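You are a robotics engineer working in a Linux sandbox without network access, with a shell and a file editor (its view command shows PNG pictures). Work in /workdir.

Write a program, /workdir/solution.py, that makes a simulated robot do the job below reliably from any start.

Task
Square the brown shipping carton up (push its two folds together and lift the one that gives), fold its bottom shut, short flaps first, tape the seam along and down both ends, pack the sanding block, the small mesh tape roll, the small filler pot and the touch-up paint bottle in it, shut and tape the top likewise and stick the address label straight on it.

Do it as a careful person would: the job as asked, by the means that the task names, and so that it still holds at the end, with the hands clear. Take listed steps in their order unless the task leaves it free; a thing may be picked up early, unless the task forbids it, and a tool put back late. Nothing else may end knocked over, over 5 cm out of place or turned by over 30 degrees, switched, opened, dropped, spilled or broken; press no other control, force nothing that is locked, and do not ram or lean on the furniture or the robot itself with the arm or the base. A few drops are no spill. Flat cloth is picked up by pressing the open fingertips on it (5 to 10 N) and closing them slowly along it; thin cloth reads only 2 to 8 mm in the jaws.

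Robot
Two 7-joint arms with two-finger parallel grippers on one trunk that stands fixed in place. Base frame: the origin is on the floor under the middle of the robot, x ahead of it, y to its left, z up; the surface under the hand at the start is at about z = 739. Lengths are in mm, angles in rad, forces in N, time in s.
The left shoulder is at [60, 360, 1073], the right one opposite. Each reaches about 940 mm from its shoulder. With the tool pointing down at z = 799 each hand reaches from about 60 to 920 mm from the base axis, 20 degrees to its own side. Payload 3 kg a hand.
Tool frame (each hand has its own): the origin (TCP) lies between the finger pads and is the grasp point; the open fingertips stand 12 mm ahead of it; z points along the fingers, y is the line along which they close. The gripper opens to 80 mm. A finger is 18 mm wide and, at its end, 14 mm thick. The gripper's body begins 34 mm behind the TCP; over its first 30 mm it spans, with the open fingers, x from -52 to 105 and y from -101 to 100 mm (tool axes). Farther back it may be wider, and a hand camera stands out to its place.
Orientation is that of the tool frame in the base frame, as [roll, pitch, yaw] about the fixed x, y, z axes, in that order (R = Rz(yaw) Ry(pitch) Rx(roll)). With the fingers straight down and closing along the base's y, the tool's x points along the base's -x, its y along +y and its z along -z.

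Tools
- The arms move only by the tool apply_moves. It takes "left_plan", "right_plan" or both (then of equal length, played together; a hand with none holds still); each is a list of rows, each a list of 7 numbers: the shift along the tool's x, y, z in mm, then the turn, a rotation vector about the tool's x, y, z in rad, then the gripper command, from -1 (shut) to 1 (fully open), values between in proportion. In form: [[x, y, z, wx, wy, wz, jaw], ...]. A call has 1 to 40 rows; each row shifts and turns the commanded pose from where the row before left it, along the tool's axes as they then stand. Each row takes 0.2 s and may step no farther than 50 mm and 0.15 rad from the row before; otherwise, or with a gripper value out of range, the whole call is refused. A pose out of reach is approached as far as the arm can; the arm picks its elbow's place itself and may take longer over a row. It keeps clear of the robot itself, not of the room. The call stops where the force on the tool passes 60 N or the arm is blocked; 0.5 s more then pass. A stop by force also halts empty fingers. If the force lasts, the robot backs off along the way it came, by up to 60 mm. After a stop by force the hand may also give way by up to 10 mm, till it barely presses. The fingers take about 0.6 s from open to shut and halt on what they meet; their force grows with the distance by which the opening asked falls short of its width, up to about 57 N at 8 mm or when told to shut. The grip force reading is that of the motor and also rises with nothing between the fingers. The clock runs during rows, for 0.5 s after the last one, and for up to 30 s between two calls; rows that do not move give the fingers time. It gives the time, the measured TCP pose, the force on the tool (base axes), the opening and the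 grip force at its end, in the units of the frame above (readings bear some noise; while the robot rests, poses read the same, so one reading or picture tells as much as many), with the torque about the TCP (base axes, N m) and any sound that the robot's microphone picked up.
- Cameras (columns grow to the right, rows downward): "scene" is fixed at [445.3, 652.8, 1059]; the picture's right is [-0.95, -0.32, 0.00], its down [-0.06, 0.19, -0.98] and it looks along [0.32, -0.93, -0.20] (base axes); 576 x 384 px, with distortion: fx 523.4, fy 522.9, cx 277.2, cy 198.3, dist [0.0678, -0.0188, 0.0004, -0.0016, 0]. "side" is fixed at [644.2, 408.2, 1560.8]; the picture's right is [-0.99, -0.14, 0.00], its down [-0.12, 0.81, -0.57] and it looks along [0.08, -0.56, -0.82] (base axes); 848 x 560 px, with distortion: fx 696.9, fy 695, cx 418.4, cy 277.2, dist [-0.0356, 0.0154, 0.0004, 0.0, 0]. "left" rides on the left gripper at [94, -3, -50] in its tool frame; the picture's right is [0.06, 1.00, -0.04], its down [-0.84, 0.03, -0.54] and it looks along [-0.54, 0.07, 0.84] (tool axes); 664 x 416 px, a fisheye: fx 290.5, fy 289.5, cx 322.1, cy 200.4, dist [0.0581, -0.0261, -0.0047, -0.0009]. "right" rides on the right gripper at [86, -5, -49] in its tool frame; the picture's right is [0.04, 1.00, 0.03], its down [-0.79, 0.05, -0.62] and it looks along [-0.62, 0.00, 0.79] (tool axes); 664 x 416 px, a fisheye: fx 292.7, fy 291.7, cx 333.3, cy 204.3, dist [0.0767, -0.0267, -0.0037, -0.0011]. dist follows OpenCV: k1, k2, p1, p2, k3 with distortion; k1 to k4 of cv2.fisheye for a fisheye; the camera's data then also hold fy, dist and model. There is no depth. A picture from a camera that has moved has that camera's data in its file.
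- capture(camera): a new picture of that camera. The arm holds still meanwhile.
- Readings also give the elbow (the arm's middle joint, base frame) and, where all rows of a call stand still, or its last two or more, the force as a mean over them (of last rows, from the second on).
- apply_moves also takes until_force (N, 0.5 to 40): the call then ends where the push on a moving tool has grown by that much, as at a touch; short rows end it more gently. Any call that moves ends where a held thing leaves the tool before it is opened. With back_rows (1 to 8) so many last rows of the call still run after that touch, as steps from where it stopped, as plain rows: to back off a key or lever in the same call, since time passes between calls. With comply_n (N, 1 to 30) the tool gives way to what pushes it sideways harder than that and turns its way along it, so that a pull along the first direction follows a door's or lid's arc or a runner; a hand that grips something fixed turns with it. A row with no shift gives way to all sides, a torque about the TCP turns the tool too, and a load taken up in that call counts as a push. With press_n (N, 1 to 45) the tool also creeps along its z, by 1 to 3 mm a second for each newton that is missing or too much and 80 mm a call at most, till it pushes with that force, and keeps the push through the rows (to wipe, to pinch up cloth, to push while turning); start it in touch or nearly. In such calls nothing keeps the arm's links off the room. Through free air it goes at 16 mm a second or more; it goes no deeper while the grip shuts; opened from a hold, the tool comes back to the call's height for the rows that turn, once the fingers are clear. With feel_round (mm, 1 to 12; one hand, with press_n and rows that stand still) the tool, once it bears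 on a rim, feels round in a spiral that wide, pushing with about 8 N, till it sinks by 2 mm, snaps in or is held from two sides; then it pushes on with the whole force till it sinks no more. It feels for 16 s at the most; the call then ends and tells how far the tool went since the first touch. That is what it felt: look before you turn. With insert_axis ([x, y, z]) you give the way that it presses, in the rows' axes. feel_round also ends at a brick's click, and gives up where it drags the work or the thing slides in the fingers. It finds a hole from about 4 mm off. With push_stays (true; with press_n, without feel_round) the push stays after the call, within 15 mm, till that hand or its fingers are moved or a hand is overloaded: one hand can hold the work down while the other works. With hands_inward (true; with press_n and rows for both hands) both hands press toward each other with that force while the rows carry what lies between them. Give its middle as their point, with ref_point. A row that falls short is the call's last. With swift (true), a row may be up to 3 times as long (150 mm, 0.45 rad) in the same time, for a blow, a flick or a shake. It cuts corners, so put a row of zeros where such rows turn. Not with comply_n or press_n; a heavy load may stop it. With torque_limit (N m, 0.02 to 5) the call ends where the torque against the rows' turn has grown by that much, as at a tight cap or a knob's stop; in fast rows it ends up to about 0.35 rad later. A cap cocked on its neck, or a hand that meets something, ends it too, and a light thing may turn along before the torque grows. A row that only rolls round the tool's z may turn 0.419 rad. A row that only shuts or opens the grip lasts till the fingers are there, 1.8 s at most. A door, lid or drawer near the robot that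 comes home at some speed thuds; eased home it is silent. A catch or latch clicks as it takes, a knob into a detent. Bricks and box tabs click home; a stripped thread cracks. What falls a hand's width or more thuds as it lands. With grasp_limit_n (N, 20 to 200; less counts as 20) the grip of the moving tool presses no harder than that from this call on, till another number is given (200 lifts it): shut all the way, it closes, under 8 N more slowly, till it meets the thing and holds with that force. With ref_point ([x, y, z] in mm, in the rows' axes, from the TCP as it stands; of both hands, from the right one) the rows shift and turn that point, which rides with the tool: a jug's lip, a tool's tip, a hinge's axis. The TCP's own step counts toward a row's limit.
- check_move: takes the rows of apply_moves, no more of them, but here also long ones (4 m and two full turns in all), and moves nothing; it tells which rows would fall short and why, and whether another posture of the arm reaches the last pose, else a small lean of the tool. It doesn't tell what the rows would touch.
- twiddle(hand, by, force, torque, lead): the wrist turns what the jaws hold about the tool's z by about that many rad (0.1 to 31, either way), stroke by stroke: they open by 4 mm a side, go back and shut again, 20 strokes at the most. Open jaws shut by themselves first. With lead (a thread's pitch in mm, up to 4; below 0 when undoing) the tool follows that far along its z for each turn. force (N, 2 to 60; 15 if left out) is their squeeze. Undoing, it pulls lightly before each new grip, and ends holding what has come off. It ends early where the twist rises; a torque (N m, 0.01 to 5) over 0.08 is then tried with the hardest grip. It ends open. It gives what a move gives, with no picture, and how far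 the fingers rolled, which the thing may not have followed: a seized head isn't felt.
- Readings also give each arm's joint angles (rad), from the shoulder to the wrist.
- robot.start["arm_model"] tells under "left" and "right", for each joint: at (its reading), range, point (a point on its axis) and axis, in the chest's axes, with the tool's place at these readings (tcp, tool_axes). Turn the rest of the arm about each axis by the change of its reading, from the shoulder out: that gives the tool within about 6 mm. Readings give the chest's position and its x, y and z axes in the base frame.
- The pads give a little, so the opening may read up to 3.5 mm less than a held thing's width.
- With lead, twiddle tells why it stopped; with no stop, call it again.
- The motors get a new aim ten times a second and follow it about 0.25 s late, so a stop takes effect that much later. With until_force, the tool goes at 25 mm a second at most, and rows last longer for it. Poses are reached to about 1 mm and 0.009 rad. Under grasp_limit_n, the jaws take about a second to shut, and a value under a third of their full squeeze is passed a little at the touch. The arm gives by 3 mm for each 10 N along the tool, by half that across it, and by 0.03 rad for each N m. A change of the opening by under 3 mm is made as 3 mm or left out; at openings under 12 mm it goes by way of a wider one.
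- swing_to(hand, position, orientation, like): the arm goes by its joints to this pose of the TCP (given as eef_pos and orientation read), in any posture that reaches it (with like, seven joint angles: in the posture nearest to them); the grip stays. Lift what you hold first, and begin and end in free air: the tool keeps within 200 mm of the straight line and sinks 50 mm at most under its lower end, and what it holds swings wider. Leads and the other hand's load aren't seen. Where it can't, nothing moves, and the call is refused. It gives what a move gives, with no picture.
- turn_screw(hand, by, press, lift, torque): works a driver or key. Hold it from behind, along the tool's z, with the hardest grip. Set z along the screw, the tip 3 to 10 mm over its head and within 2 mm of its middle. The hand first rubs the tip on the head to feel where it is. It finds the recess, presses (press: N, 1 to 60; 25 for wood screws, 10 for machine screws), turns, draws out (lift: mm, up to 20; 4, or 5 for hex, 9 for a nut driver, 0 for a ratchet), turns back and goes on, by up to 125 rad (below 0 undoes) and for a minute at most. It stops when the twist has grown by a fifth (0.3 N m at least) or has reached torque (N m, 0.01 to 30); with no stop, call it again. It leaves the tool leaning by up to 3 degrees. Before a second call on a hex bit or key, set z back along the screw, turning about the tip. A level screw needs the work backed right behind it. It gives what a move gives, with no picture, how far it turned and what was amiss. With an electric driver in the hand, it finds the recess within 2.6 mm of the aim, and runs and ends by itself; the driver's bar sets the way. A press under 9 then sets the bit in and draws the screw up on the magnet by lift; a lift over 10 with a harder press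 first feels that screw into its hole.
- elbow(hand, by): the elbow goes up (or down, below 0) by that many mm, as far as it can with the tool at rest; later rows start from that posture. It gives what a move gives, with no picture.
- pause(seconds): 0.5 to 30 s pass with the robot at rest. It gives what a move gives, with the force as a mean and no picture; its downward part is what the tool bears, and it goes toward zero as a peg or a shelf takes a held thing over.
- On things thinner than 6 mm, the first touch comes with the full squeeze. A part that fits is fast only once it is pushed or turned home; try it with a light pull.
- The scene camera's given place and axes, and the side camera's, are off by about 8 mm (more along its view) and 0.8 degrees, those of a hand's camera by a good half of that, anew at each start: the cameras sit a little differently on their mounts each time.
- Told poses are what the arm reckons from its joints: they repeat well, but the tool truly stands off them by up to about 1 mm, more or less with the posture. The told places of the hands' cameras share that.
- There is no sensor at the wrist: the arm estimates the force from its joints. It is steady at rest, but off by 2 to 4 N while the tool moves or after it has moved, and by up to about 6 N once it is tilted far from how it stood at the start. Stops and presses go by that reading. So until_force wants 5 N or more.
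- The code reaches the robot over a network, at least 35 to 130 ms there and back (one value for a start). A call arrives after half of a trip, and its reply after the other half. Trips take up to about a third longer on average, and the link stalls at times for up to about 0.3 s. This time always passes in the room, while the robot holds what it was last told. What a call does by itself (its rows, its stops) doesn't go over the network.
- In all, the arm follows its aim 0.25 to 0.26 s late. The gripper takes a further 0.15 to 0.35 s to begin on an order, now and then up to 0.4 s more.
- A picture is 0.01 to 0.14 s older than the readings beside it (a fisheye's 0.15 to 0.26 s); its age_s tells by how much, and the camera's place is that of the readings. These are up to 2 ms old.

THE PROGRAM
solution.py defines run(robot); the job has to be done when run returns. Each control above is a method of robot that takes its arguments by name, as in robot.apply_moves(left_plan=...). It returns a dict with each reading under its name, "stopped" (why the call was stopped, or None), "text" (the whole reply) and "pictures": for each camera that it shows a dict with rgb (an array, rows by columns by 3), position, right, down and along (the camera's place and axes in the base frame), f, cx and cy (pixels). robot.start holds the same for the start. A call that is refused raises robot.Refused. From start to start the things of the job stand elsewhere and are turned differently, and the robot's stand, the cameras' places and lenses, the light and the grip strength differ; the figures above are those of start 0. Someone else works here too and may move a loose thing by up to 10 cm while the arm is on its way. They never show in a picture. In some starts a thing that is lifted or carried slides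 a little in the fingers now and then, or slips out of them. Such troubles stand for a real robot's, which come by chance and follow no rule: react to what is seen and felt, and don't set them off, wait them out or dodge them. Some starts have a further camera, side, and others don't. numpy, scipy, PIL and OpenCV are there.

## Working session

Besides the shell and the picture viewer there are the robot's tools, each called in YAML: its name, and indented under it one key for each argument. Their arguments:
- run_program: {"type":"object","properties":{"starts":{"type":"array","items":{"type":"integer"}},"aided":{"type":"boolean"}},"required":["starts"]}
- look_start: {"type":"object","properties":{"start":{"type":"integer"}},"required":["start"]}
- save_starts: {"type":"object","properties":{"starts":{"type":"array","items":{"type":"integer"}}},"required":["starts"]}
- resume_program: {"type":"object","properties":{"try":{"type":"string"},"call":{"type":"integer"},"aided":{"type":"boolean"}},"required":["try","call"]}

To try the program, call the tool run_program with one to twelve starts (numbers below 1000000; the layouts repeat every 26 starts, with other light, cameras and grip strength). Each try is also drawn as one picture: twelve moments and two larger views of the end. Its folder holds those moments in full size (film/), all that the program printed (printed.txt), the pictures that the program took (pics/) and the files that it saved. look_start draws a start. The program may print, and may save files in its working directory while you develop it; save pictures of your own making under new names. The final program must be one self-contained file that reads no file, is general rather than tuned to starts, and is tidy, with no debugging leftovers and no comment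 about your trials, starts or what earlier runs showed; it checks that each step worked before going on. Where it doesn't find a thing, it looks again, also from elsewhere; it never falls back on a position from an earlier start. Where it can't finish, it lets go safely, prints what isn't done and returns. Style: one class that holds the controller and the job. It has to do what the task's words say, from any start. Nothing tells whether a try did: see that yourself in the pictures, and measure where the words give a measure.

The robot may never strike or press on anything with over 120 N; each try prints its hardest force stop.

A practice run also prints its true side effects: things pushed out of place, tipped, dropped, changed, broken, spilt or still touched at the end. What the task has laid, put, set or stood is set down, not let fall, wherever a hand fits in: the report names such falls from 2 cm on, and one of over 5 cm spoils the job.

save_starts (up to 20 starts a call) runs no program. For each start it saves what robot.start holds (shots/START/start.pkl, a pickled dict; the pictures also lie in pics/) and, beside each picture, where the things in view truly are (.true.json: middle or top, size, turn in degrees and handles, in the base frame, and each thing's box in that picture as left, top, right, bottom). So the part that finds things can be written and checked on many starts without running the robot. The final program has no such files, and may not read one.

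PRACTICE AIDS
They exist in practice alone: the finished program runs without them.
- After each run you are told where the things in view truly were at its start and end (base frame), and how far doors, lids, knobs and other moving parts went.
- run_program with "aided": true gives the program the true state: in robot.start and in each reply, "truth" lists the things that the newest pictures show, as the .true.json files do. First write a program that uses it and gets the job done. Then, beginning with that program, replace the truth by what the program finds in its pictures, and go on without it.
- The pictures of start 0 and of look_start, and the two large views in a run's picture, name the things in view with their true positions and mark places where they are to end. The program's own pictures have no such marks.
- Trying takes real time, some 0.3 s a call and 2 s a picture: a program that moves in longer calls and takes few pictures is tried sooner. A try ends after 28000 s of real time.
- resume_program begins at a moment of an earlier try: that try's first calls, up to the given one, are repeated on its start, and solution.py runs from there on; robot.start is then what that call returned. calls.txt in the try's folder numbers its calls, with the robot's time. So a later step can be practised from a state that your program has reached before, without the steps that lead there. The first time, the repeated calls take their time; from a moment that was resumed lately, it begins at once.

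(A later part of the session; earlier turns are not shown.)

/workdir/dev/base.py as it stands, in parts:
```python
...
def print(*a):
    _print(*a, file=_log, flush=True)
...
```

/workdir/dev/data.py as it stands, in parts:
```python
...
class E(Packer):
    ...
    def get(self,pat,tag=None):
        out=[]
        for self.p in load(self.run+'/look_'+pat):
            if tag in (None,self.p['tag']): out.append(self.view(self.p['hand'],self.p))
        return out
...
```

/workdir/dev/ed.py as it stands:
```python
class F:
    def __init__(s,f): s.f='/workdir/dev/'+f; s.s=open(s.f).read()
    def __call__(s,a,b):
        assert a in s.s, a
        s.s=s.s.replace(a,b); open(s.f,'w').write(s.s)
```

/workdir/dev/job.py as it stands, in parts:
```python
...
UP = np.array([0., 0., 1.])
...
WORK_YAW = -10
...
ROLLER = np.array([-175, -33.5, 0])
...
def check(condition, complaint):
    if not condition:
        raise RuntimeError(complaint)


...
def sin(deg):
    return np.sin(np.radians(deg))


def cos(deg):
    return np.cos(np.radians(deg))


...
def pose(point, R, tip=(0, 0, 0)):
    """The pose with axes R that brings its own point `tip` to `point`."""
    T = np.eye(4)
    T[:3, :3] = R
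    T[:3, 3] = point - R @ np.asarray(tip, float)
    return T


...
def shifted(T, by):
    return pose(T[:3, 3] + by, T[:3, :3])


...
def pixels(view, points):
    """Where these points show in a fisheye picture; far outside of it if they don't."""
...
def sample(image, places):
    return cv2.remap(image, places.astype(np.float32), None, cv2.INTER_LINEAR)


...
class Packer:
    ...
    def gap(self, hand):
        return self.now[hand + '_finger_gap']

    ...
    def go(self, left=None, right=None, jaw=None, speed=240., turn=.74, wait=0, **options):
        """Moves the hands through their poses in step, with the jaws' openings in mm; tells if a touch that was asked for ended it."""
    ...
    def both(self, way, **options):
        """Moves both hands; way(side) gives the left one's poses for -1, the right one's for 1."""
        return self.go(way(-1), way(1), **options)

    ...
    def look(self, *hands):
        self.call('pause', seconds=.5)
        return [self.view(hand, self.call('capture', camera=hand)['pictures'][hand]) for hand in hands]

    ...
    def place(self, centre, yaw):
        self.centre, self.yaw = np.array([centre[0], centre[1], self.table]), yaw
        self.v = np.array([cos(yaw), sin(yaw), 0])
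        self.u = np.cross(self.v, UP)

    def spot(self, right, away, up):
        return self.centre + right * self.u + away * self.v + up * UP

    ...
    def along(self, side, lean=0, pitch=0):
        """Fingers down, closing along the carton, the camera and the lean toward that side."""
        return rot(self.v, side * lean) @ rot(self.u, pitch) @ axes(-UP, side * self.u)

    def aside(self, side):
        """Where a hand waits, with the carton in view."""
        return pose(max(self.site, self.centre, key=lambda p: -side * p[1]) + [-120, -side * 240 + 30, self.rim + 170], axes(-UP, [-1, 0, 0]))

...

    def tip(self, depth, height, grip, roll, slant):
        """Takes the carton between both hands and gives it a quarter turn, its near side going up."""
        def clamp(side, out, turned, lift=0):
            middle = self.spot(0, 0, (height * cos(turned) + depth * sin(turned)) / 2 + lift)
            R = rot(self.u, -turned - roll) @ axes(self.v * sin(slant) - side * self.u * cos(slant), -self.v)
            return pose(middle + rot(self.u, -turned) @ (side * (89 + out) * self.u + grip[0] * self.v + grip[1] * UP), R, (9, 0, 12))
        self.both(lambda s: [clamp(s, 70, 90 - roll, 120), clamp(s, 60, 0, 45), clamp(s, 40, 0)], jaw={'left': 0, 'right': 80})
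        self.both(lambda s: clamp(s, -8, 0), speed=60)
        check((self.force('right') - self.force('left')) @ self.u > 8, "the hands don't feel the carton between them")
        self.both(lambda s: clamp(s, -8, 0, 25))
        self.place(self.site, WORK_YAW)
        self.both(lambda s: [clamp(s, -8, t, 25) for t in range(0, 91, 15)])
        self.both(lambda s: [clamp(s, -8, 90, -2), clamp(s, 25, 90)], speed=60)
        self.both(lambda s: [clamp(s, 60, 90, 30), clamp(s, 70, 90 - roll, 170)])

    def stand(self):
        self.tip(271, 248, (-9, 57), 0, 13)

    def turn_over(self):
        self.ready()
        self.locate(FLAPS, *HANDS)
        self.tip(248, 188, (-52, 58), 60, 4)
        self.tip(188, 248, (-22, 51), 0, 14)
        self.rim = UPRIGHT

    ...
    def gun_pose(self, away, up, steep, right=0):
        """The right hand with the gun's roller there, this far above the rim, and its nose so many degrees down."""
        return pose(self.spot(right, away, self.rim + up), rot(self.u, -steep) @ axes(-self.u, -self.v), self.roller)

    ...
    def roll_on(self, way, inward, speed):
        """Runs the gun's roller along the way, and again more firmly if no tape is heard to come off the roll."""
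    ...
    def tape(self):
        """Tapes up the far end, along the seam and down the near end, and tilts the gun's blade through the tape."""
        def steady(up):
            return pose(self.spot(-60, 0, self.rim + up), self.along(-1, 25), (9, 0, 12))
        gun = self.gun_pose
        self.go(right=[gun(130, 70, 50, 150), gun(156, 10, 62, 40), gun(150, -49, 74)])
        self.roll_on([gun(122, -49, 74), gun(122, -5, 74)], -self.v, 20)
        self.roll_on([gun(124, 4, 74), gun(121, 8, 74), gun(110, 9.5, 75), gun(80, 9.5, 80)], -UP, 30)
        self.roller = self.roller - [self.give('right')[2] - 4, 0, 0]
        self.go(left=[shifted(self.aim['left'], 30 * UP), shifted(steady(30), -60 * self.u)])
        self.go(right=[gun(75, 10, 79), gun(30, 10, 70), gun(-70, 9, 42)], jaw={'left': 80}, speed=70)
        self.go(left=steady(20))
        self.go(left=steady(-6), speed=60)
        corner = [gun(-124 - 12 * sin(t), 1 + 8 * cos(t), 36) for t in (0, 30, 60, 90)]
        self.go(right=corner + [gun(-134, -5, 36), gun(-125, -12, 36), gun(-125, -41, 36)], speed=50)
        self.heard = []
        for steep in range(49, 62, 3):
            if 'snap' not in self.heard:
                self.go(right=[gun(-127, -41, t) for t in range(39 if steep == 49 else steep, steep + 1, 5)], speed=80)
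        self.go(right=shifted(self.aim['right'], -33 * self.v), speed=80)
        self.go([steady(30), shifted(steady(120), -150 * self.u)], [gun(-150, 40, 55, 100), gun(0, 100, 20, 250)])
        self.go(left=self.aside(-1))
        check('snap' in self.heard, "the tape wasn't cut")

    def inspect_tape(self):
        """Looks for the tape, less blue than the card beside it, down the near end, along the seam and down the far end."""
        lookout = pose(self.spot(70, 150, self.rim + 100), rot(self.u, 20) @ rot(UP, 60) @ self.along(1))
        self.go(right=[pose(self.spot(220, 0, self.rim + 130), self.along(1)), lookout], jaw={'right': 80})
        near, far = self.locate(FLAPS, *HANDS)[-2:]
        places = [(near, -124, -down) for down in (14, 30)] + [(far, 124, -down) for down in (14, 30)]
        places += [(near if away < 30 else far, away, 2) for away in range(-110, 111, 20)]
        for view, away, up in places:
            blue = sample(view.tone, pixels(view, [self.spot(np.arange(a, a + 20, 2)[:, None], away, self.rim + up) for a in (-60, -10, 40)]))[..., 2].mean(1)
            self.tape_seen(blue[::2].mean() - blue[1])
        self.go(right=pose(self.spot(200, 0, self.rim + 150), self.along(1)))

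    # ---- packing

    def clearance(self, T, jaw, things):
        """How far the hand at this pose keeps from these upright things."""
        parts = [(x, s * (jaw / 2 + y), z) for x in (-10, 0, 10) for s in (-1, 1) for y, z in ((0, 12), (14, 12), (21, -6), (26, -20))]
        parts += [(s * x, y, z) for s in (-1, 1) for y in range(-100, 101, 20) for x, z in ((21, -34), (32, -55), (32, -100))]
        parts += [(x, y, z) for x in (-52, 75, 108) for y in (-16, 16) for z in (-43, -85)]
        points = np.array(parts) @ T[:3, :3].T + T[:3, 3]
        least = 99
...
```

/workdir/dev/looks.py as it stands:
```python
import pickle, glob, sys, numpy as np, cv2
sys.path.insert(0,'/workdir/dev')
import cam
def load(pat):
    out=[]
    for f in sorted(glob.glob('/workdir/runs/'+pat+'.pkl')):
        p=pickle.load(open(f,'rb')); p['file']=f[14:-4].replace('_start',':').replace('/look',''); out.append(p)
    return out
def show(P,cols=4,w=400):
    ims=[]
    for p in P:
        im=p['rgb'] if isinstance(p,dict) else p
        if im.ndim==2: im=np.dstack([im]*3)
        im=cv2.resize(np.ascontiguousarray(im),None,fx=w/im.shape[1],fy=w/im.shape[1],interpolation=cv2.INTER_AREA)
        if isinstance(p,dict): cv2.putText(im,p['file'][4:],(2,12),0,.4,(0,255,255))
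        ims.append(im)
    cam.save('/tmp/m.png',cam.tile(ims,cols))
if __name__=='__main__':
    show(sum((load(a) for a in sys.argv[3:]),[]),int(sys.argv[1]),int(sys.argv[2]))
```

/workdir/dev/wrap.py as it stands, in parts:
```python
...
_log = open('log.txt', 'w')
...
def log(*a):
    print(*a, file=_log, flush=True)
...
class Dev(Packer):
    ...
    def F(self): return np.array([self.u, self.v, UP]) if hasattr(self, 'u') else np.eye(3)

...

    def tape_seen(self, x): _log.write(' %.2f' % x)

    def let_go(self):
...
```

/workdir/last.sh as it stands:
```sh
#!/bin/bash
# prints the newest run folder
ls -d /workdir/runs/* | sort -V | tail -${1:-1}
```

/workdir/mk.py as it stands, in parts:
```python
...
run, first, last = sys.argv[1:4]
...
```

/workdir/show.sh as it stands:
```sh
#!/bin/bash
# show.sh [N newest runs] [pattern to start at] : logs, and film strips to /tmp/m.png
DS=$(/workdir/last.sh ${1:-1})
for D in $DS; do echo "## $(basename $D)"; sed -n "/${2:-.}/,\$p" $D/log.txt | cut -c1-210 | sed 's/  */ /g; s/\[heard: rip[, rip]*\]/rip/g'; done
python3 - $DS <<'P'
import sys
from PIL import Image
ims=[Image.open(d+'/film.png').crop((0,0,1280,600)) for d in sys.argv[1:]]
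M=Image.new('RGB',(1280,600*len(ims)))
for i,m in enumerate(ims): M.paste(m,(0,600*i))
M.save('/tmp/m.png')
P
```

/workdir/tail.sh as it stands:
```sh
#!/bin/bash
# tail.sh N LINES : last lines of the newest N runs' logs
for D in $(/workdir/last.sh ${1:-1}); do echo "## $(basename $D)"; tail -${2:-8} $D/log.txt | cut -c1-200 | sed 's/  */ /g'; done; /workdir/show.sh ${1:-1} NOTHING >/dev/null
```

View /tmp/m.png

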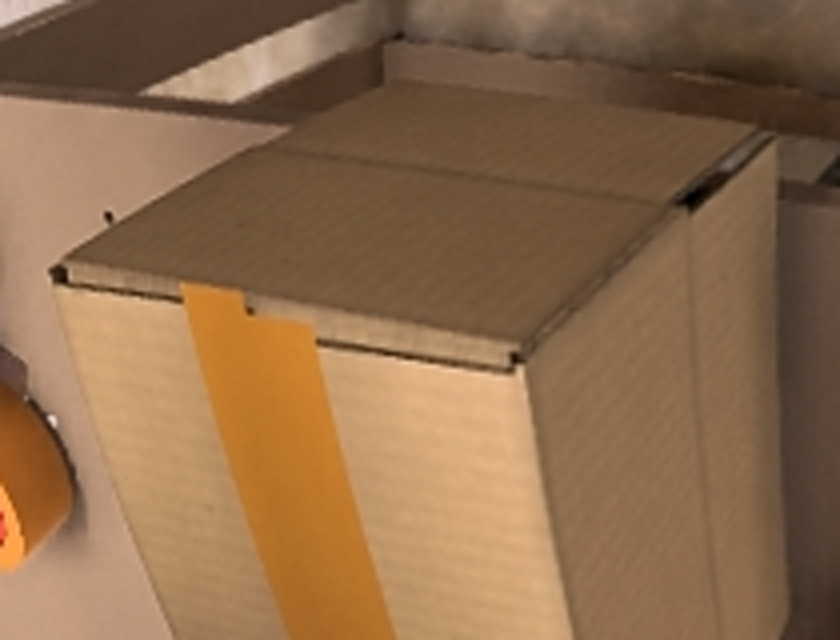

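```bash
cd /workdir && for r in 060_start29 060_start33 058_start38; do echo $r; grep -n "^[0-9]* tape:" runs/$r/log.txt | cut -c1-200 | sed 's/  */ /g' | head -22 | grep -v "tape:39[56]\|tape:38[046]"; done
```

```text
060_start29
70:95 tape:383 L 2,3,8 R -1,4,4 | c=1,0,136 y1 th88 gun -34,17,0 roller 0,82,201 [heard: rip, rip]
72:97 tape:385 L 2,0,-1 R 0,5,3 | c=0,0,136 y1 th88 gun -33,18,-1 roller 0,-67,200 [heard: rip, rip, rip]
74:99 tape:387 L 1,-1,14 R -1,4,3 | c=1,0,136 y1 th88 gun -34,17,-1 roller 0,-67,200 
75:100 tape:389 L 2,1,14 R 0,-4,-2 | c=1,2,136 y1 th88 gun -34,17,-1 roller 0,-132,140 [heard: rip, rip]
76:101 tape:391 L 2,2,14 R 1,-3,-1 | c=1,2,136 y1 th88 gun -34,17,-1 roller 0,-134,142 [heard: snap]
77:102 tape:394 L 1,2,13 R 1,4,-3 | c=1,2,136 y1 th88 gun -33,17,-1 roller 0,-160,146 
176:244 tape:383 L -1,2,12 R 0,3,-3 | c=2,0,52 y0 th88 gun -32,17,0 roller 0,82,116 [heard: rip]
178:246 tape:385 L 2,0,-2 R -1,5,1 | w=-85,-3,52 y0 th88 gun -31,17,-1 roller -1,-66,116 [heard: rip, rip, rip]
180:248 tape:387 L -1,-3,15 R 0,4,-1 | w=-85,-3,52 y0 th88 gun -32,17,0 roller -1,-67,116 
181:249 tape:389 L 2,0,15 R -1,-3,-2 | w=-85,-2,52 y0 th88 gun -32,17,-1 roller -2,-132,58 [heard: rip, rip]
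182:250 tape:391 L 1,0,15 R 1,-4,-2 | w=-85,-2,52 y0 th88 gun -31,17,0 roller -1,-134,59 [heard: snap]
183:251 tape:394 L 2,1,14 R 0,3,-4 | w=-85,-2,52 y0 th88 gun -32,17,-1 roller -2,-158,64 
060_start33
70:95 tape:383 L 1,-2,11 R 3,5,3 | c=-2,-1,136 y1 th88 gun -34,17,0 roller -1,82,200 [heard: rip]
72:97 tape:385 L 2,1,0 R 3,2,2 | c=-3,-1,136 y1 th88 gun -34,17,0 roller 1,-66,200 [heard: rip, rip, rip]
74:99 tape:387 L -1,-2,17 R 3,2,3 | c=-3,-1,136 y1 th88 gun -34,17,1 roller 1,-66,200 
75:100 tape:389 L 1,7,14 R 1,-3,-2 | c=-5,4,136 y2 th88 gun -34,18,0 roller -2,-132,140 [heard: rip, rip]
76:101 tape:391 L 1,6,14 R 3,-5,-6 | c=-4,4,136 y2 th88 gun -34,17,-1 roller 0,-133,140 [heard: snap]
77:102 tape:394 L 0,3,14 R 3,2,-3 | c=-4,3,136 y2 th88 gun -34,17,-1 roller 0,-159,145 
058_start38
69:94 tape:379 L 0,0,11 R 1,0,-5 | c=0,-1,136 y0 th88 gun -34,17,-1 roller 0,150,141 
70:95 tape:382 L -1,-1,10 R 1,2,4 | c=0,-2,136 y0 th88 gun -35,17,-1 roller -1,82,201 [heard: rip]
71:96 tape:383 L -1,1,1 R 0,1,4 | c=-1,-2,136 y0 th88 gun -35,17,-1 roller -1,82,202 
73:98 tape:385 L 0,0,1 R 1,1,3 | c=-1,-2,136 y0 th88 gun -35,17,0 roller 0,-67,201 
75:100 tape:388 L -2,6,13 R 0,-7,-3 | c=-3,3,136 y3 th88 gun -35,17,-1 roller 0,-133,139 [heard: rip, rip, rip]
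76:101 tape:390 L -2,5,14 R 1,-8,-3 | c=-3,3,136 y3 th88 gun -35,17,-1 roller 1,-134,141 [heard: snap]
77:102 tape:393 L -2,1,15 R -1,1,-5 | c=-3,3,136 y3 th88 gun -34,18,0 roller 1,-161,146 
78:103 tape:394 L -1,1,2 R 0,0,-4 | c=-3,2,136 y3 th88 gun -35,16,-1 roller 251,0,286 
175:243 tape:379 L -1,-2,11 R 1,0,-4 | c=2,0,52 y0 th88 gun -33,17,0 roller 0,152,59 
176:244 tape:382 L -2,-2,10 R 0,2,2 | c=2,0,52 y0 th88 gun -34,18,0 roller 0,82,116 [heard: rip, rip]
177:245 tape:383 L -2,-1,1 R -1,-1,4 | c=2,0,52 y0 th88 gun -33,17,0 roller 0,82,116 
179:247 tape:385 L -2,0,0 R 1,1,0 | c=2,0,52 y0 th88 gun -33,18,0 roller 1,-67,115 
181:249 tape:388 L -2,3,13 R 0,-6,-4 | w=-85,-1,52 y0 th88 gun -34,17,0 roller 0,-132,56 pot -36,-1,28 t0 bottle 34,28,36 t6 roll 36,-58,30 t0 block -33,-1,64 t0 [heard: rip, rip]
182:250 tape:390 L -2,3,13 R 1,-8,-6 | w=-85,-1,52 y0 th88 gun -34,17,0 roller 0,-134,58 [heard: snap]
183:251 tape:393 L -2,3,13 R 1,2,-5 | w=-85,-1,52 y0 th88 gun -33,17,1 roller 0,-158,64 
184:252 tape:394 L -1,-1,2 R 0,1,-4 | c=1,2,52 y1 th88 gun -33,17,1 roller 250,2,202 
```

```bash
cd /workdir/dev && python3 - <<'E'
from data import *
s=load('063_start37/look_143_seal_left')[0]['state']; print(s['centre'].tolist(), s['yaw'])
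s=pickle.load(open('../runs/063_start37/after_seal.pkl','rb')); print(s['gun'].tolist())
st=load('063_start37/look_143_seal_left')[0]['state']
open('extra.py','w').write('''
    def setup(self):
        self.place(%r, %r); self.gun = np.array(%r)
        self.roller = ROLLER + [1.5, 0, 0]; self.jaw = {'left': 80, 'right': 0}
        self.aim = {'right': self.gun_pose(-70, 9, 42), 'left': pose(self.spot(-60, 0, self.rim - 6), self.along(-1, 25), (9, 0, 12))}

    def near(self):
        self.setup(); gun = self.gun_pose
        for T in [gun(-124 - 12 * sin(t), 1 + 8 * cos(t), 36) for t in (0, 30, 60, 90)] + [gun(-134, -5, 36), gun(-125, -12, 36), gun(-125, -20, 36), gun(-125, -30, 36), gun(-125, -41, 36)]:
            self.go(right=T, speed=50)
''' % (st['centre'].tolist(), float(st['yaw']), s['gun'].tolist()))
E
cd .. && ./mk.py 63 seal near
```

```text
[638.1690282534051, -120.4826288773153, 746.4616846843513] -10.603849387145601
[672.1571668473771, -588.5135524722282, -31.254824543371797]
resume 063_start37 call 97
```

resume_program:
  try: "063_start37"
  call: 130
  aided: true

```text
start 37: the program ran to its end; ended at 248 s after 9 calls; force stops 0; side effects: owner carton front bottom is still touched; owner gun is still touched; picture: runs/064_start37/film.png
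truly, at the start (base frame, mm): brown shipping carton middle [745.0, -183.0, 748.0], turned -131.0 degrees; sanding block middle [701.0, 80.0, 764.0], turned 71.0 degrees; brown shipping carton inside top [711.0, -154.0, 835.0], turned -131.0 degrees; small mesh tape roll middle [849.0, 84.0, 775.0], turned 29.0 degrees; small filler pot middle [739.0, 137.0, 778.0], turned -75.0 degrees; touch-up paint bottle middle [822.0, 8.0, 785.0], turned 43.0 degrees; address label middle [867.0, -390.0, 821.0], turned -104.0 degrees; brown shipping carton back bottom flap middle [563.0, -250.0, 758.0], turned to 0.0 degrees (shut 90.0, open 0.0); brown shipping carton right bottom flap middle [542.0, -279.0, 751.0], turned to -0.0 degrees (shut 90.0, open 0.0); brown shipping carton back wall middle [633.0, -311.0, 758.0], turned to 178.0 degrees (shut 90.0, open 0.0); touch-up goods board middle [777.0, 78.0, 752.0], turned -122.0 degrees; brown shipping carton front bottom flap middle [674.0, -121.0, 748.0], turned to 0.0 degrees (shut 90.0, open 0.0); brown shipping carton back top flap middle [704.0, -373.0, 758.0], turned to 0.0 degrees (shut 90.0, open 0.0); brown shipping carton left bottom flap middle [700.0, -97.0, 755.0], turned to 0.0 degrees (shut 90.0, open 0.0); brown shipping carton left wall middle [768.0, -157.0, 755.0], turned to 2.0 degrees (shut 90.0, open 0.0)
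truly, at the end (base frame, mm): brown shipping carton middle [655.0, -38.0, 883.0], turned 170.0 degrees; sanding block middle [701.0, 80.0, 764.0], turned 71.0 degrees; brown shipping carton inside top [640.0, -123.0, 927.0], turned 170.0 degrees; small mesh tape roll middle [849.0, 84.0, 775.0], turned 29.0 degrees; small filler pot middle [739.0, 137.0, 778.0], turned -75.0 degrees; touch-up paint bottle middle [822.0, 8.0, 785.0], turned 43.0 degrees; address label middle [867.0, -390.0, 821.0], turned -104.0 degrees; brown shipping carton front bottom flap middle [648.0, -80.0, 933.0], turned to 90.3 degrees (shut 90.0, open 0.0); red tape gun middle [431.0, -81.0, 1013.0], turned -11.0 degrees; brown shipping carton left bottom flap middle [715.0, -135.0, 930.0], turned to 90.0 degrees (shut 90.0, open 0.0); brown shipping carton right bottom flap middle [559.0, -110.0, 930.0], turned to 90.0 degrees (shut 90.0, open 0.0); brown shipping carton back bottom flap middle [626.0, -165.0, 933.0], turned to 90.2 degrees (shut 90.0, open 0.0); brown shipping carton left wall middle [757.0, -144.0, 883.0], turned to 87.7 degrees (shut 90.0, open 0.0); brown shipping carton right wall middle [517.0, -102.0, 883.0], turned to 87.7 degrees (shut 90.0, open 0.0); brown shipping carton back wall middle [618.0, -207.0, 883.0], turned to 92.3 degrees (shut 90.0, open 0.0); brown shipping carton front top flap middle [655.0, -38.0, 789.0], turned to 0.7 degrees (shut 90.0, open 0.0)
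truly, parts that move: brown shipping carton back bottom flap turns from 90 (shut) to 0 (open) degrees: 0 at the start, 0 to 90.3 on the way, 90.2 at the end; brown shipping carton right bottom flap turns from 90 (shut) to 0 (open) degrees: -0 at the start, -0 to 92.4 on the way, 90 at the end; brown shipping carton back wall turns from 90 (shut) to 0 (open) degrees: 178 at the start, 88.9 to 178 on the way, 92.3 at the end; brown shipping carton front bottom flap turns from 90 (shut) to 0 (open) degrees: 0 at the start, -4.1 to 90.3 on the way, 90.3 at the end; brown shipping carton back top flap turns from 90 (shut) to 0 (open) degrees: 0 at the start, -0.3 to 2.2 on the way, 0.3 at the end; brown shipping carton left bottom flap turns from 90 (shut) to 0 (open) degrees: 0 at the start, 0 to 95.3 on the way, 90 at the end; brown shipping carton left wall turns from 90 (shut) to 0 (open) degrees: 2 at the start, 2 to 91.1 on the way, 87.7 at the end; brown shipping carton front top flap turns from 90 (shut) to 0 (open) degrees: 0 at the start, 0 to 1.4 on the way, 0.7 at the end
```

```bash
cd /workdir && ./tail.sh 1 20
```

```text
## 064_start37
== near t=239
98 near:1146 L 1,-3,15 R -2,2,1 | c=3,-3,137 y0 th88 b:90,90,90,90 gun -30,18,1 roller 1,-123,195 [heard: rip]
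99 near:1146 L 1,-1,14 R -3,1,1 | c=3,-3,137 y0 th88 gun -30,18,2 roller -1,-131,195 
100 near:1146 L 1,-1,14 R -2,1,-5 | c=3,-3,137 y0 th88 gun -31,17,1 roller 0,-137,187 
101 near:1146 L 1,-1,14 R -3,2,-6 | c=3,-3,137 y0 th88 gun -31,17,1 roller -1,-138,184 
102 near:1146 L 2,0,15 R -2,0,-5 | c=3,-3,137 y0 th88 gun -31,18,2 roller -1,-136,178 
103 near:1146 L 2,3,15 R -3,-1,-5 | c=3,-1,137 y0 th88 gun -32,16,2 roller 0,-128,171 [heard: rip]
104 near:1146 L 2,3,15 R -2,-1,-4 | c=2,-1,137 y0 th88 gun -32,16,2 roller 0,-128,163 
105 near:1146 L 2,2,16 R -3,-1,-5 | c=2,-1,137 y0 th88 gun -33,15,1 roller -1,-127,154 
106 near:1146 L 2,2,15 R -3,-2,-4 | c=2,-1,137 y0 th88 gun -32,15,1 roller 0,-127,143 
```

```bash
cd /workdir/dev && grep -ho "gripr 2[0-9]/[0-9]*" ../runs/*/log.txt | sort | uniq -c | tr '\n' ';' ; python3 - <<'E'
s=open('extra.py').read().split('    def near')[0]
open('extra.py','w').write(s+'''
    def near(self):
        self.setup(); gun = self.gun_pose
        for T in [[gun(-124 - 11 * sin(t), 1 + 8 * cos(t), 38 - t / 3) for t in (0, 30, 60, 90)], gun(-132, -5, 6), gun(-128, -12, 6), gun(-128, -41, 6), [gun(-128, -41, t) for t in (16, 26, 36, 44)], gun(-127, -41, 49), gun(-127, -41, 52)]:
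            self.go(right=T, speed=50); log(self.gap('right'), np.array(self.now['right_joint angles']))
        self.go(right=shifted(self.aim['right'], -33 * self.v), speed=80)
        self.go([shifted(self.aim['left'], 30 * UP), shifted(self.aim['left'], 120 * UP - 150 * self.u)], [gun(-150, 40, 55, 100), gun(0, 100, 20, 250)])
        self.go(left=self.aside(-1))
        self.look('left')
''')
E
cd .. && ./mk.py 63 seal near
```

```text
      2 gripr 21/22;      4 gripr 22/23;      3 gripr 22/24;      2 gripr 22/37;      4 gripr 22/38;      2 gripr 22/40;      4 gripr 22/41;      5 gripr 22/47;      4 gripr 22/48;      5 gripr 22/53;      1 gripr 22/54;      2 gripr 22/57;      1 gripr 22/58;resume 063_start37 call 97
```

resume_program:
  try: "063_start37"
  call: 130
  aided: true

```text
start 37: the program ran to its end; ended at 261 s after 12 calls; force stops 0; side effects: owner gun is still touched; picture: runs/065_start37/film.png
truly, at the start (base frame, mm): brown shipping carton middle [745.0, -183.0, 748.0], turned -131.0 degrees; sanding block middle [701.0, 80.0, 764.0], turned 71.0 degrees; brown shipping carton inside top [711.0, -154.0, 835.0], turned -131.0 degrees; small mesh tape roll middle [849.0, 84.0, 775.0], turned 29.0 degrees; small filler pot middle [739.0, 137.0, 778.0], turned -75.0 degrees; touch-up paint bottle middle [822.0, 8.0, 785.0], turned 43.0 degrees; address label middle [867.0, -390.0, 821.0], turned -104.0 degrees; brown shipping carton back bottom flap middle [563.0, -250.0, 758.0], turned to 0.0 degrees (shut 90.0, open 0.0); brown shipping carton right bottom flap middle [542.0, -279.0, 751.0], turned to -0.0 degrees (shut 90.0, open 0.0); brown shipping carton back wall middle [633.0, -311.0, 758.0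], turned to 178.0 degrees (shut 90.0, open 0.0); touch-up goods board middle [777.0, 78.0, 752.0], turned -122.0 degrees; brown shipping carton front bottom flap middle [674.0, -121.0, 748.0], turned to 0.0 degrees (shut 90.0, open 0.0); brown shipping carton back top flap middle [704.0, -373.0, 758.0], turned to 0.0 degrees (shut 90.0, open 0.0); brown shipping carton left bottom flap middle [700.0, -97.0, 755.0], turned to 0.0 degrees (shut 90.0, open 0.0); brown shipping carton left wall middle [768.0, -157.0, 755.0], turned to 2.0 degrees (shut 90.0, open 0.0)
truly, at the end (base frame, mm): brown shipping carton middle [654.0, -36.0, 883.0], turned 172.0 degrees; sanding block middle [701.0, 80.0, 764.0], turned 71.0 degrees; brown shipping carton inside top [642.0, -122.0, 927.0], turned 172.0 degrees; small mesh tape roll middle [849.0, 84.0, 775.0], turned 29.0 degrees; small filler pot middle [739.0, 137.0, 778.0], turned -75.0 degrees; touch-up paint bottle middle [822.0, 8.0, 785.0], turned 43.0 degrees; address label middle [867.0, -390.0, 821.0], turned -104.0 degrees; red tape gun middle [478.0, -343.0, 1128.0], turned -11.0 degrees; brown shipping carton front bottom flap middle [648.0, -79.0, 933.0], turned to 90.3 degrees (shut 90.0, open 0.0); brown shipping carton right bottom flap middle [560.0, -112.0, 930.0], turned to 90.0 degrees (shut 90.0, open 0.0); brown shipping carton back bottom flap middle [629.0, -164.0, 933.0], turned to 90.2 degrees (shut 90.0, open 0.0); brown shipping carton back wall middle [623.0, -207.0, 883.0], turned to 92.3 degrees (shut 90.0, open 0.0); brown shipping carton right wall middle [518.0, -104.0, 883.0], turned to 87.7 degrees (shut 90.0, open 0.0); brown shipping carton left bottom flap middle [716.0, -132.0,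 930.0], turned to 90.0 degrees (shut 90.0, open 0.0); brown shipping carton front top flap middle [654.0, -36.0, 789.0], turned to 0.1 degrees (shut 90.0, open 0.0); brown shipping carton right top flap middle [518.0, -104.0, 793.0], turned to 0.9 degrees (shut 90.0, open 0.0)
truly, parts that move: brown shipping carton back bottom flap turns from 90 (shut) to 0 (open) degrees: 0 at the start, 0 to 90.3 on the way, 90.2 at the end; brown shipping carton right bottom flap turns from 90 (shut) to 0 (open) degrees: -0 at the start, -0 to 90 on the way, 90 at the end; brown shipping carton back wall turns from 90 (shut) to 0 (open) degrees: 178 at the start, 92.3 to 178 on the way, 92.3 at the end; brown shipping carton front bottom flap turns from 90 (shut) to 0 (open) degrees: 0 at the start, 0 to 90.3 on the way, 90.3 at the end; brown shipping carton back top flap turns from 90 (shut) to 0 (open) degrees: 0 at the start, 0 to 0 on the way, 0 at the end; brown shipping carton left bottom flap turns from 90 (shut) to 0 (open) degrees: 0 at the start, 0 to 90 on the way, 90 at the end; brown shipping carton left wall turns from 90 (shut) to 0 (open) degrees: 2 at the start, 2 to 87.7 on the way, 87.7 at the end; brown shipping carton right wall turns from 90 (shut) to 0 (open) degrees: 87.7 at the start, 87.7 to 87.7 on the way, 87.7 at the end
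```

```bash
cd /workdir && ./tail.sh 1 20; cd dev; python3 looks.py 1 660 '065*/look_*'
```

```text
## 065_start37
== near t=239
98 near:1147 L 2,3,12 R -3,2,-6 | c=2,-1,137 y0 th88 b:90,90,90,90 gun -30,17,1 roller 0,-136,183 [heard: rip]
22.0 [-0.2 -0.2 0.6 3. 2.2 1.5 -1. ]
99 near:1147 L 2,4,13 R -2,-4,-4 | c=2,0,137 y0 th88 gun -31,17,2 roller 0,-135,175 [heard: rip]
22.0 [-0.2 -0.2 0.6 3. 2.2 1.5 -1.1]
100 near:1147 L 3,6,13 R -2,-5,-5 | c=1,3,137 y2 th88 gun -31,17,1 roller -1,-132,167 [heard: rip]
22.0 [-0.2 -0.1 0.6 2.9 2.2 1.5 -1.1]
101 near:1147 L 3,5,13 R -3,-2,-4 | c=1,2,137 y2 th88 gun -31,17,1 roller -1,-131,139 [heard: rip]
22.0 [-0.2 0. 0.6 2.9 2.1 1.4 -1.3]
102 near:1147 L 3,3,13 R -2,-2,-7 | c=1,1,137 y2 th88 gun -31,17,2 roller 1,-130,144 
22.3 [-0.2 -0.2 0.5 2.8 2. 1.4 -0.3]
103 near:1147 L 2,2,14 R -1,-3,-5 | c=1,1,137 y2 th88 gun -31,16,2 roller 0,-130,143 [heard: snap]
22.6 [-0.2 -0.2 0.5 2.8 2. 1.4 -0.1]
104 near:1147 L 2,3,14 R -3,-2,-4 | c=1,1,137 y2 th88 gun -31,16,1 roller 1,-130,144 
22.6 [-0.2 -0.2 0.5 2.7 2. 1.4 -0.1]
105 near:1148 L 3,3,13 R -4,2,-5 | c=1,1,137 y2 th88 gun -32,17,2 roller 1,-159,145 
106 near:1149 L 1,1,0 R -3,1,-5 | c=1,1,137 y2 th88 gun -31,16,2 roller 250,0,285 
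107 near:1150 L 0,1,0 R -3,1,-5 | c=1,1,137 y2 th88 gun -31,16,2 roller 250,0,285 
```

View /tmp/m.png

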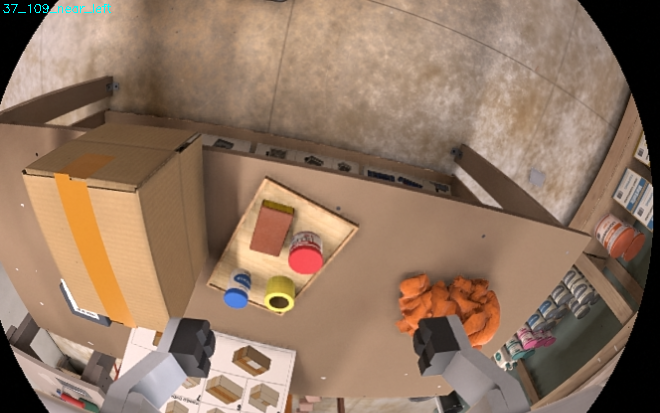

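```bash
cd /workdir/dev && python3 - <<'E'
from data import *
for f in sorted(glob.glob('../runs/0[56]*/after_*.pkl')):
    if 'after_square' in f:
        try:
            s=pickle.load(open(f,'rb')); print(f[8:19], s.get('site'), end='; ')
        except Exception as e: pass
s=pickle.load(open('../runs/063_start37/after_seal.pkl','rb')); print(s['arms']['right']['range'])
s=open('extra.py').read().split('    def near')[0]
open('extra.py','w').write(s+'''
    def near(self):
        self.setup(); gun = self.gun_pose
        for steep in (6, 14):
          for du in (-80, 0, 60):
            for dv in (0, -20, -35, -50):
                way = [self.aim['right'], gun(-70 + dv, 9, 42, du), gun(-124 + dv, 9, 38, du), gun(-135 + dv, 1, steep + 2, du), gun(-132 + dv, -5, steep, du), gun(-128 + dv, -41, steep, du)]
                rows = [[*map(float, D[:3, 3]), *map(float, Rotation.from_matrix(D[:3, :3]).as_rotvec()), -1] for D in [np.linalg.inv(A) @ B for A, B in zip(way, way[1:])]]
                log(steep, du, dv, self.robot.check_move(right_plan=rows)['text'][:150].replace('\\n', ' '))
''')
E
cd .. && ./mk.py 63 seal near
```

```text
052_start1/ [ 601.9 -175.   734.5]; 052_start2/ [ 644.9 -126.   731.5]; 053_start1/ [ 601.9 -175.   734.5]; 053_start2/ [ 644.9 -126.   731.5]; 054_start12 [ 649.3 -104.1  743.5]; 054_start2/ [ 644.2 -122.1  731.5]; 056_start12 [ 649.3 -104.1  743.5]; 056_start2/ [ 644.2 -122.1  731.5]; 057_start12 [ 649.3 -104.1  743.5]; 057_start2/ [ 644.2 -122.1  731.5]; 058_start38 [ 649.3 -104.1  743.5]; 059_start29 [ 647.7 -118.2  745.5]; 060_start27 [ 606.8 -176.   734.5]; 060_start29 [ 647.7 -118.2  745.5]; 060_start31 [ 643.8 -123.1  733.5]; 060_start33 [665.4 -95.7 739.5]; 060_start34 [ 646.1 -120.9  735.5]; 060_start37 [ 637.7 -138.8  746.5]; 063_start37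 [ 634.9 -134.3  746.5]; [[-2.86234, 2.86234], [-1.72788, 1.72788], [-2.86234, 2.86234], [0.10472, 3.03687], [-2.86234, 2.86234], [-0.57596, 3.12414], [-3.64774, 2.07694]]
resume 063_start37 call 97
```

resume_program:
  try: "063_start37"
  call: 130
  aided: true

```text
start 37: the program ran to its end; ended at 241 s after 24 calls; force stops 0; side effects: owner carton front bottom is still touched; owner gun is still touched; picture: runs/066_start37/film.png
truly, at the start (base frame, mm): brown shipping carton middle [745.0, -183.0, 748.0], turned -131.0 degrees; sanding block middle [701.0, 80.0, 764.0], turned 71.0 degrees; brown shipping carton inside top [711.0, -154.0, 835.0], turned -131.0 degrees; small mesh tape roll middle [849.0, 84.0, 775.0], turned 29.0 degrees; small filler pot middle [739.0, 137.0, 778.0], turned -75.0 degrees; touch-up paint bottle middle [822.0, 8.0, 785.0], turned 43.0 degrees; address label middle [867.0, -390.0, 821.0], turned -104.0 degrees; brown shipping carton back bottom flap middle [563.0, -250.0, 758.0], turned to 0.0 degrees (shut 90.0, open 0.0); brown shipping carton right bottom flap middle [542.0, -279.0, 751.0], turned to -0.0 degrees (shut 90.0, open 0.0); brown shipping carton back wall middle [633.0, -311.0, 758.0], turned to 178.0 degrees (shut 90.0, open 0.0); touch-up goods board middle [777.0, 78.0, 752.0], turned -122.0 degrees; brown shipping carton front bottom flap middle [674.0, -121.0, 748.0], turned to 0.0 degrees (shut 90.0, open 0.0); brown shipping carton back top flap middle [704.0, -373.0, 758.0], turned to 0.0 degrees (shut 90.0, open 0.0); brown shipping carton left bottom flap middle [700.0, -97.0, 755.0], turned to 0.0 degrees (shut 90.0, open 0.0); brown shipping carton left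 wall middle [768.0, -157.0, 755.0], turned to 2.0 degrees (shut 90.0, open 0.0)
truly, at the end (base frame, mm): brown shipping carton middle [654.0, -38.0, 883.0], turned 170.0 degrees; sanding block middle [701.0, 80.0, 764.0], turned 71.0 degrees; brown shipping carton inside top [638.0, -123.0, 927.0], turned 170.0 degrees; small mesh tape roll middle [849.0, 84.0, 775.0], turned 29.0 degrees; small filler pot middle [739.0, 137.0, 778.0], turned -75.0 degrees; touch-up paint bottle middle [822.0, 8.0, 785.0], turned 43.0 degrees; address label middle [867.0, -390.0, 821.0], turned -104.0 degrees; brown shipping carton front bottom flap middle [646.0, -80.0, 933.0], turned to 90.3 degrees (shut 90.0, open 0.0); red tape gun middle [499.0, -93.0, 1076.0], turned -11.0 degrees; brown shipping carton left bottom flap middle [712.0, -136.0, 930.0], turned to 90.0 degrees (shut 90.0, open 0.0); brown shipping carton right bottom flap middle [557.0, -110.0, 930.0], turned to 90.0 degrees (shut 90.0, open 0.0); brown shipping carton back bottom flap middle [623.0, -165.0, 933.0], turned to 90.3 degrees (shut 90.0, open 0.0); brown shipping carton left wall middle [754.0, -145.0, 883.0], turned to 87.7 degrees (shut 90.0, open 0.0); brown shipping carton right wall middle [515.0, -101.0, 883.0], turned to 87.7 degrees (shut 90.0, open 0.0); brown shipping carton front top flap middle [654.0, -38.0, 789.0], turned to 0.6 degrees (shut 90.0, open 0.0); brown shipping carton left top flap middle [754.0, -145.0, 793.0], turned to 0.1 degrees (shut 90.0, open 0.0)
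truly, parts that move: brown shipping carton back bottom flap turns from 90 (shut) to 0 (open) degrees: 0 at the start, 0 to 90.3 on the way, 90.3 at the end; brown shipping carton right bottom flap turns from 90 (shut) to 0 (open) degrees: -0 at the start, -0 to 90 on the way, 90 at the end; brown shipping carton back wall turns from 90 (shut) to 0 (open) degrees: 178 at the start, 178 to 178 on the way, 178 at the end; brown shipping carton front bottom flap turns from 90 (shut) to 0 (open) degrees: 0 at the start, 0 to 90.3 on the way, 90.3 at the end; brown shipping carton back top flap turns from 90 (shut) to 0 (open) degrees: 0 at the start, 0 to 0 on the way, 0 at the end; brown shipping carton left bottom flap turns from 90 (shut) to 0 (open) degrees: 0 at the start, 0 to 90 on the way, 90 at the end; brown shipping carton left wall turns from 90 (shut) to 0 (open) degrees: 2 at the start, 2 to 87.7 on the way, 87.7 at the end; brown shipping carton right wall turns from 90 (shut) to 0 (open) degrees: 87.7 at the start, 87.7 to 87.7 on the way, 87.7 at the end
```

```bash
cd /workdir && ./tail.sh 1 26 | cut -c1-150
```

```text
## 066_start37
== near t=239
6 -80 0 right hand would fall short: row 1 (row 1: the arm would meet the other arm; short by 9.0 mm and 0.0 rad; another posture of the arm reaches t
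6 -80 -20 every row is in reach
6 -80 -35 every row is in reach
6 -80 -50 every row is in reach
6 0 0 every row is in reach
6 0 -20 every row is in reach
6 0 -35 every row is in reach
6 0 -50 every row is in reach
6 60 0 every row is in reach
6 60 -20 right hand would fall short: row 3, 4 (row 3: joint 4 at its end (1 is at the shoulder); short by 25.0 mm and 0.14 rad; another posture of th
6 60 -35 right hand would fall short: row 3, 4 (row 3: joint 4 at its end (1 is at the shoulder); short by 64.0 mm and 0.314 rad; another posture of t
6 60 -50 right hand would fall short: row 3 (row 3: joint 4 at its end (1 is at the shoulder); short by 92.0 mm and 0.454 rad; no clear posture reache
14 -80 0 right hand would fall short: row 1 (row 1: the arm would meet the other arm; short by 9.0 mm and 0.0 rad; another posture of the arm reaches 
14 -80 -20 every row is in reach
14 -80 -35 every row is in reach
14 -80 -50 every row is in reach
14 0 0 every row is in reach
14 0 -20 every row is in reach
14 0 -35 every row is in reach
14 0 -50 every row is in reach
14 60 0 every row is in reach
14 60 -20 right hand would fall short: row 3, 4 (row 3: joint 4 at its end (1 is at the shoulder); short by 15.0 mm and 0.07 rad; another posture of t
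14 60 -35 right hand would fall short: row 3, 4 (row 3: joint 4 at its end (1 is at the shoulder); short by 45.0 mm and 0.209 rad; another posture of 
14 60 -50 right hand would fall short: row 3 (row 3: joint 4 at its end (1 is at the shoulder); short by 69.0 mm and 0.332 rad; no clear posture reach
```

```bash
cd /workdir/dev && : > extra.py && python3 - <<'E'
from ed import F
rep=F('job.py')
rep('''        corner = [gun(-124 - 12 * sin(t), 1 + 8 * cos(t), 36) for t in (0, 30, 60, 90)]
        self.go(right=corner + [gun(-134, -5, 36), gun(-125, -12, 36), gun(-125, -41, 36)], speed=50)
        self.heard = []
        for steep in range(49, 62, 3):
            if 'snap' not in self.heard:
                self.go(right=[gun(-127, -41, t) for t in range(39 if steep == 49 else steep, steep + 1, 5)], speed=80)
''','''        corner = [gun(-124 - 11 * sin(t), 1 + 8 * cos(t), 38 - t / 3) for t in (0, 30, 60, 90)]
        self.go(right=corner + [gun(-132, -5, 7), gun(-128, -10, 7)], speed=50)
        self.roll_on([gun(-128, -10, 7), gun(-128, -41, 7)], self.v, 40)
        for steep in range(49, 62, 3):
            if 'snap' not in self.heard:
                self.go(right=[gun(-127, -41, t) for t in range(14 if steep == 49 else steep, steep + 1, 7)], speed=120)
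''')
rep('''        places = [(near, -124, -down) for down in (14, 30)] + [(far, 124, -down) for down in (14, 30)]
        places += [(near if away < 30 else far, away, 2) for away in range(-110, 111, 20)]
        for view, away, up in places:
            blue = sample(view.tone, pixels(view, [self.spot(np.arange(a, a + 20, 2)[:, None], away, self.rim + up) for a in (-60, -10, 40)]))[..., 2].mean(1)
            self.tape_seen(blue[::2].mean() - blue[1])
        self.go(right=pose(self.spot(200, 0, self.rim + 150), self.along(1)))
''','''        self.go(right=pose(self.spot(200, 0, self.rim + 150), self.along(1)))
        places = [(end, -down) for end in (-124, 124) for down in (14, 30)] + [(away, 2) for away in range(-110, 111, 20)]
        check(min(self.tape_tint(near if away < 30 else far, away, up) for away, up in places) > .3, 'some of the tape is missing')

    def tape_tint(self, view, away, up):
        """How much less blue than the card beside it the tape's track shows at this place."""
        strips = [self.spot(np.arange(right, right + 20, 2)[:, None], away, self.rim + up) for right in (-60, -10, 40)]
        left, track, right = sample(view.tone, pixels(view, strips))[..., 2].mean(1)
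        return (left + right) / 2 - track
''')
rep('''"""Looks for the tape, less blue than the card beside it, down''','''"""Looks for the tape down''')
rep('''    def tip(self, depth, height, grip, roll, slant):
        """Takes the carton between both hands and gives it a quarter turn, its near side going up."""''','''    def tip(self, depth, height, grip, roll, slant, site):
        """Takes the carton between both hands, gives it a quarter turn with its near side going up, and sets it down at the site."""''')
rep('''        self.both(lambda s: clamp(s, -8, 0, 25))
        self.place(self.site, WORK_YAW)''','''        self.both(lambda s: clamp(s, -8, 0, 25))
        self.place(site, WORK_YAW)''')
rep('''        self.tip(271, 248, (-9, 57), 0, 13)''','''        """Stands the tube on its top flaps, far enough out for the right arm to get the tape gun behind it."""
        self.tip(271, 248, (-9, 57), 0, 13, self.site + max(645 - self.site[0], 0) * self.v)''')
rep('''(-52, 58), 60, 4)''','''(-52, 58), 60, 4, self.site)''')
rep('''(-22, 51), 0, 14)''','''(-22, 51), 0, 14, self.site)''')
rep=F('wrap.py')
rep('''    def tape_seen(self, x): _log.write(' %.2f' % x)
''','''    def tape_tint(self, view, away, up):
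        x = super().tape_tint(view, away, up)
        if up == -30: log('  see leg', away, np.array([Packer.tape_tint(self, view, away, -d) for d in (14, 30, 48)]))
        elif x < .6: log('  ODD tape', away, up, '%.2f' % x)
        return x
''')
E
cd .. && cat > brief.sh <<'E'
#!/bin/bash
# brief.sh N : short report of the newest N runs
for D in $(/workdir/last.sh ${1:-1}); do echo "## $(basename $D) $(grep '^==' $D/log.txt | tail -1)"; cat $D/printed.txt | cut -c1-200; grep -E "ODD|STOP|LET GO|TROUBLE|Error|see leg|thud|out of reach|would meet|confirm label" $D/log.txt | cut -c1-${2:-200} | sed 's/  */ /g'; done; /workdir/show.sh ${1:-1} NOTHING >/dev/null
E
chmod +x brief.sh; ./mk.py - take_folds label
```

```text
(no output)
```

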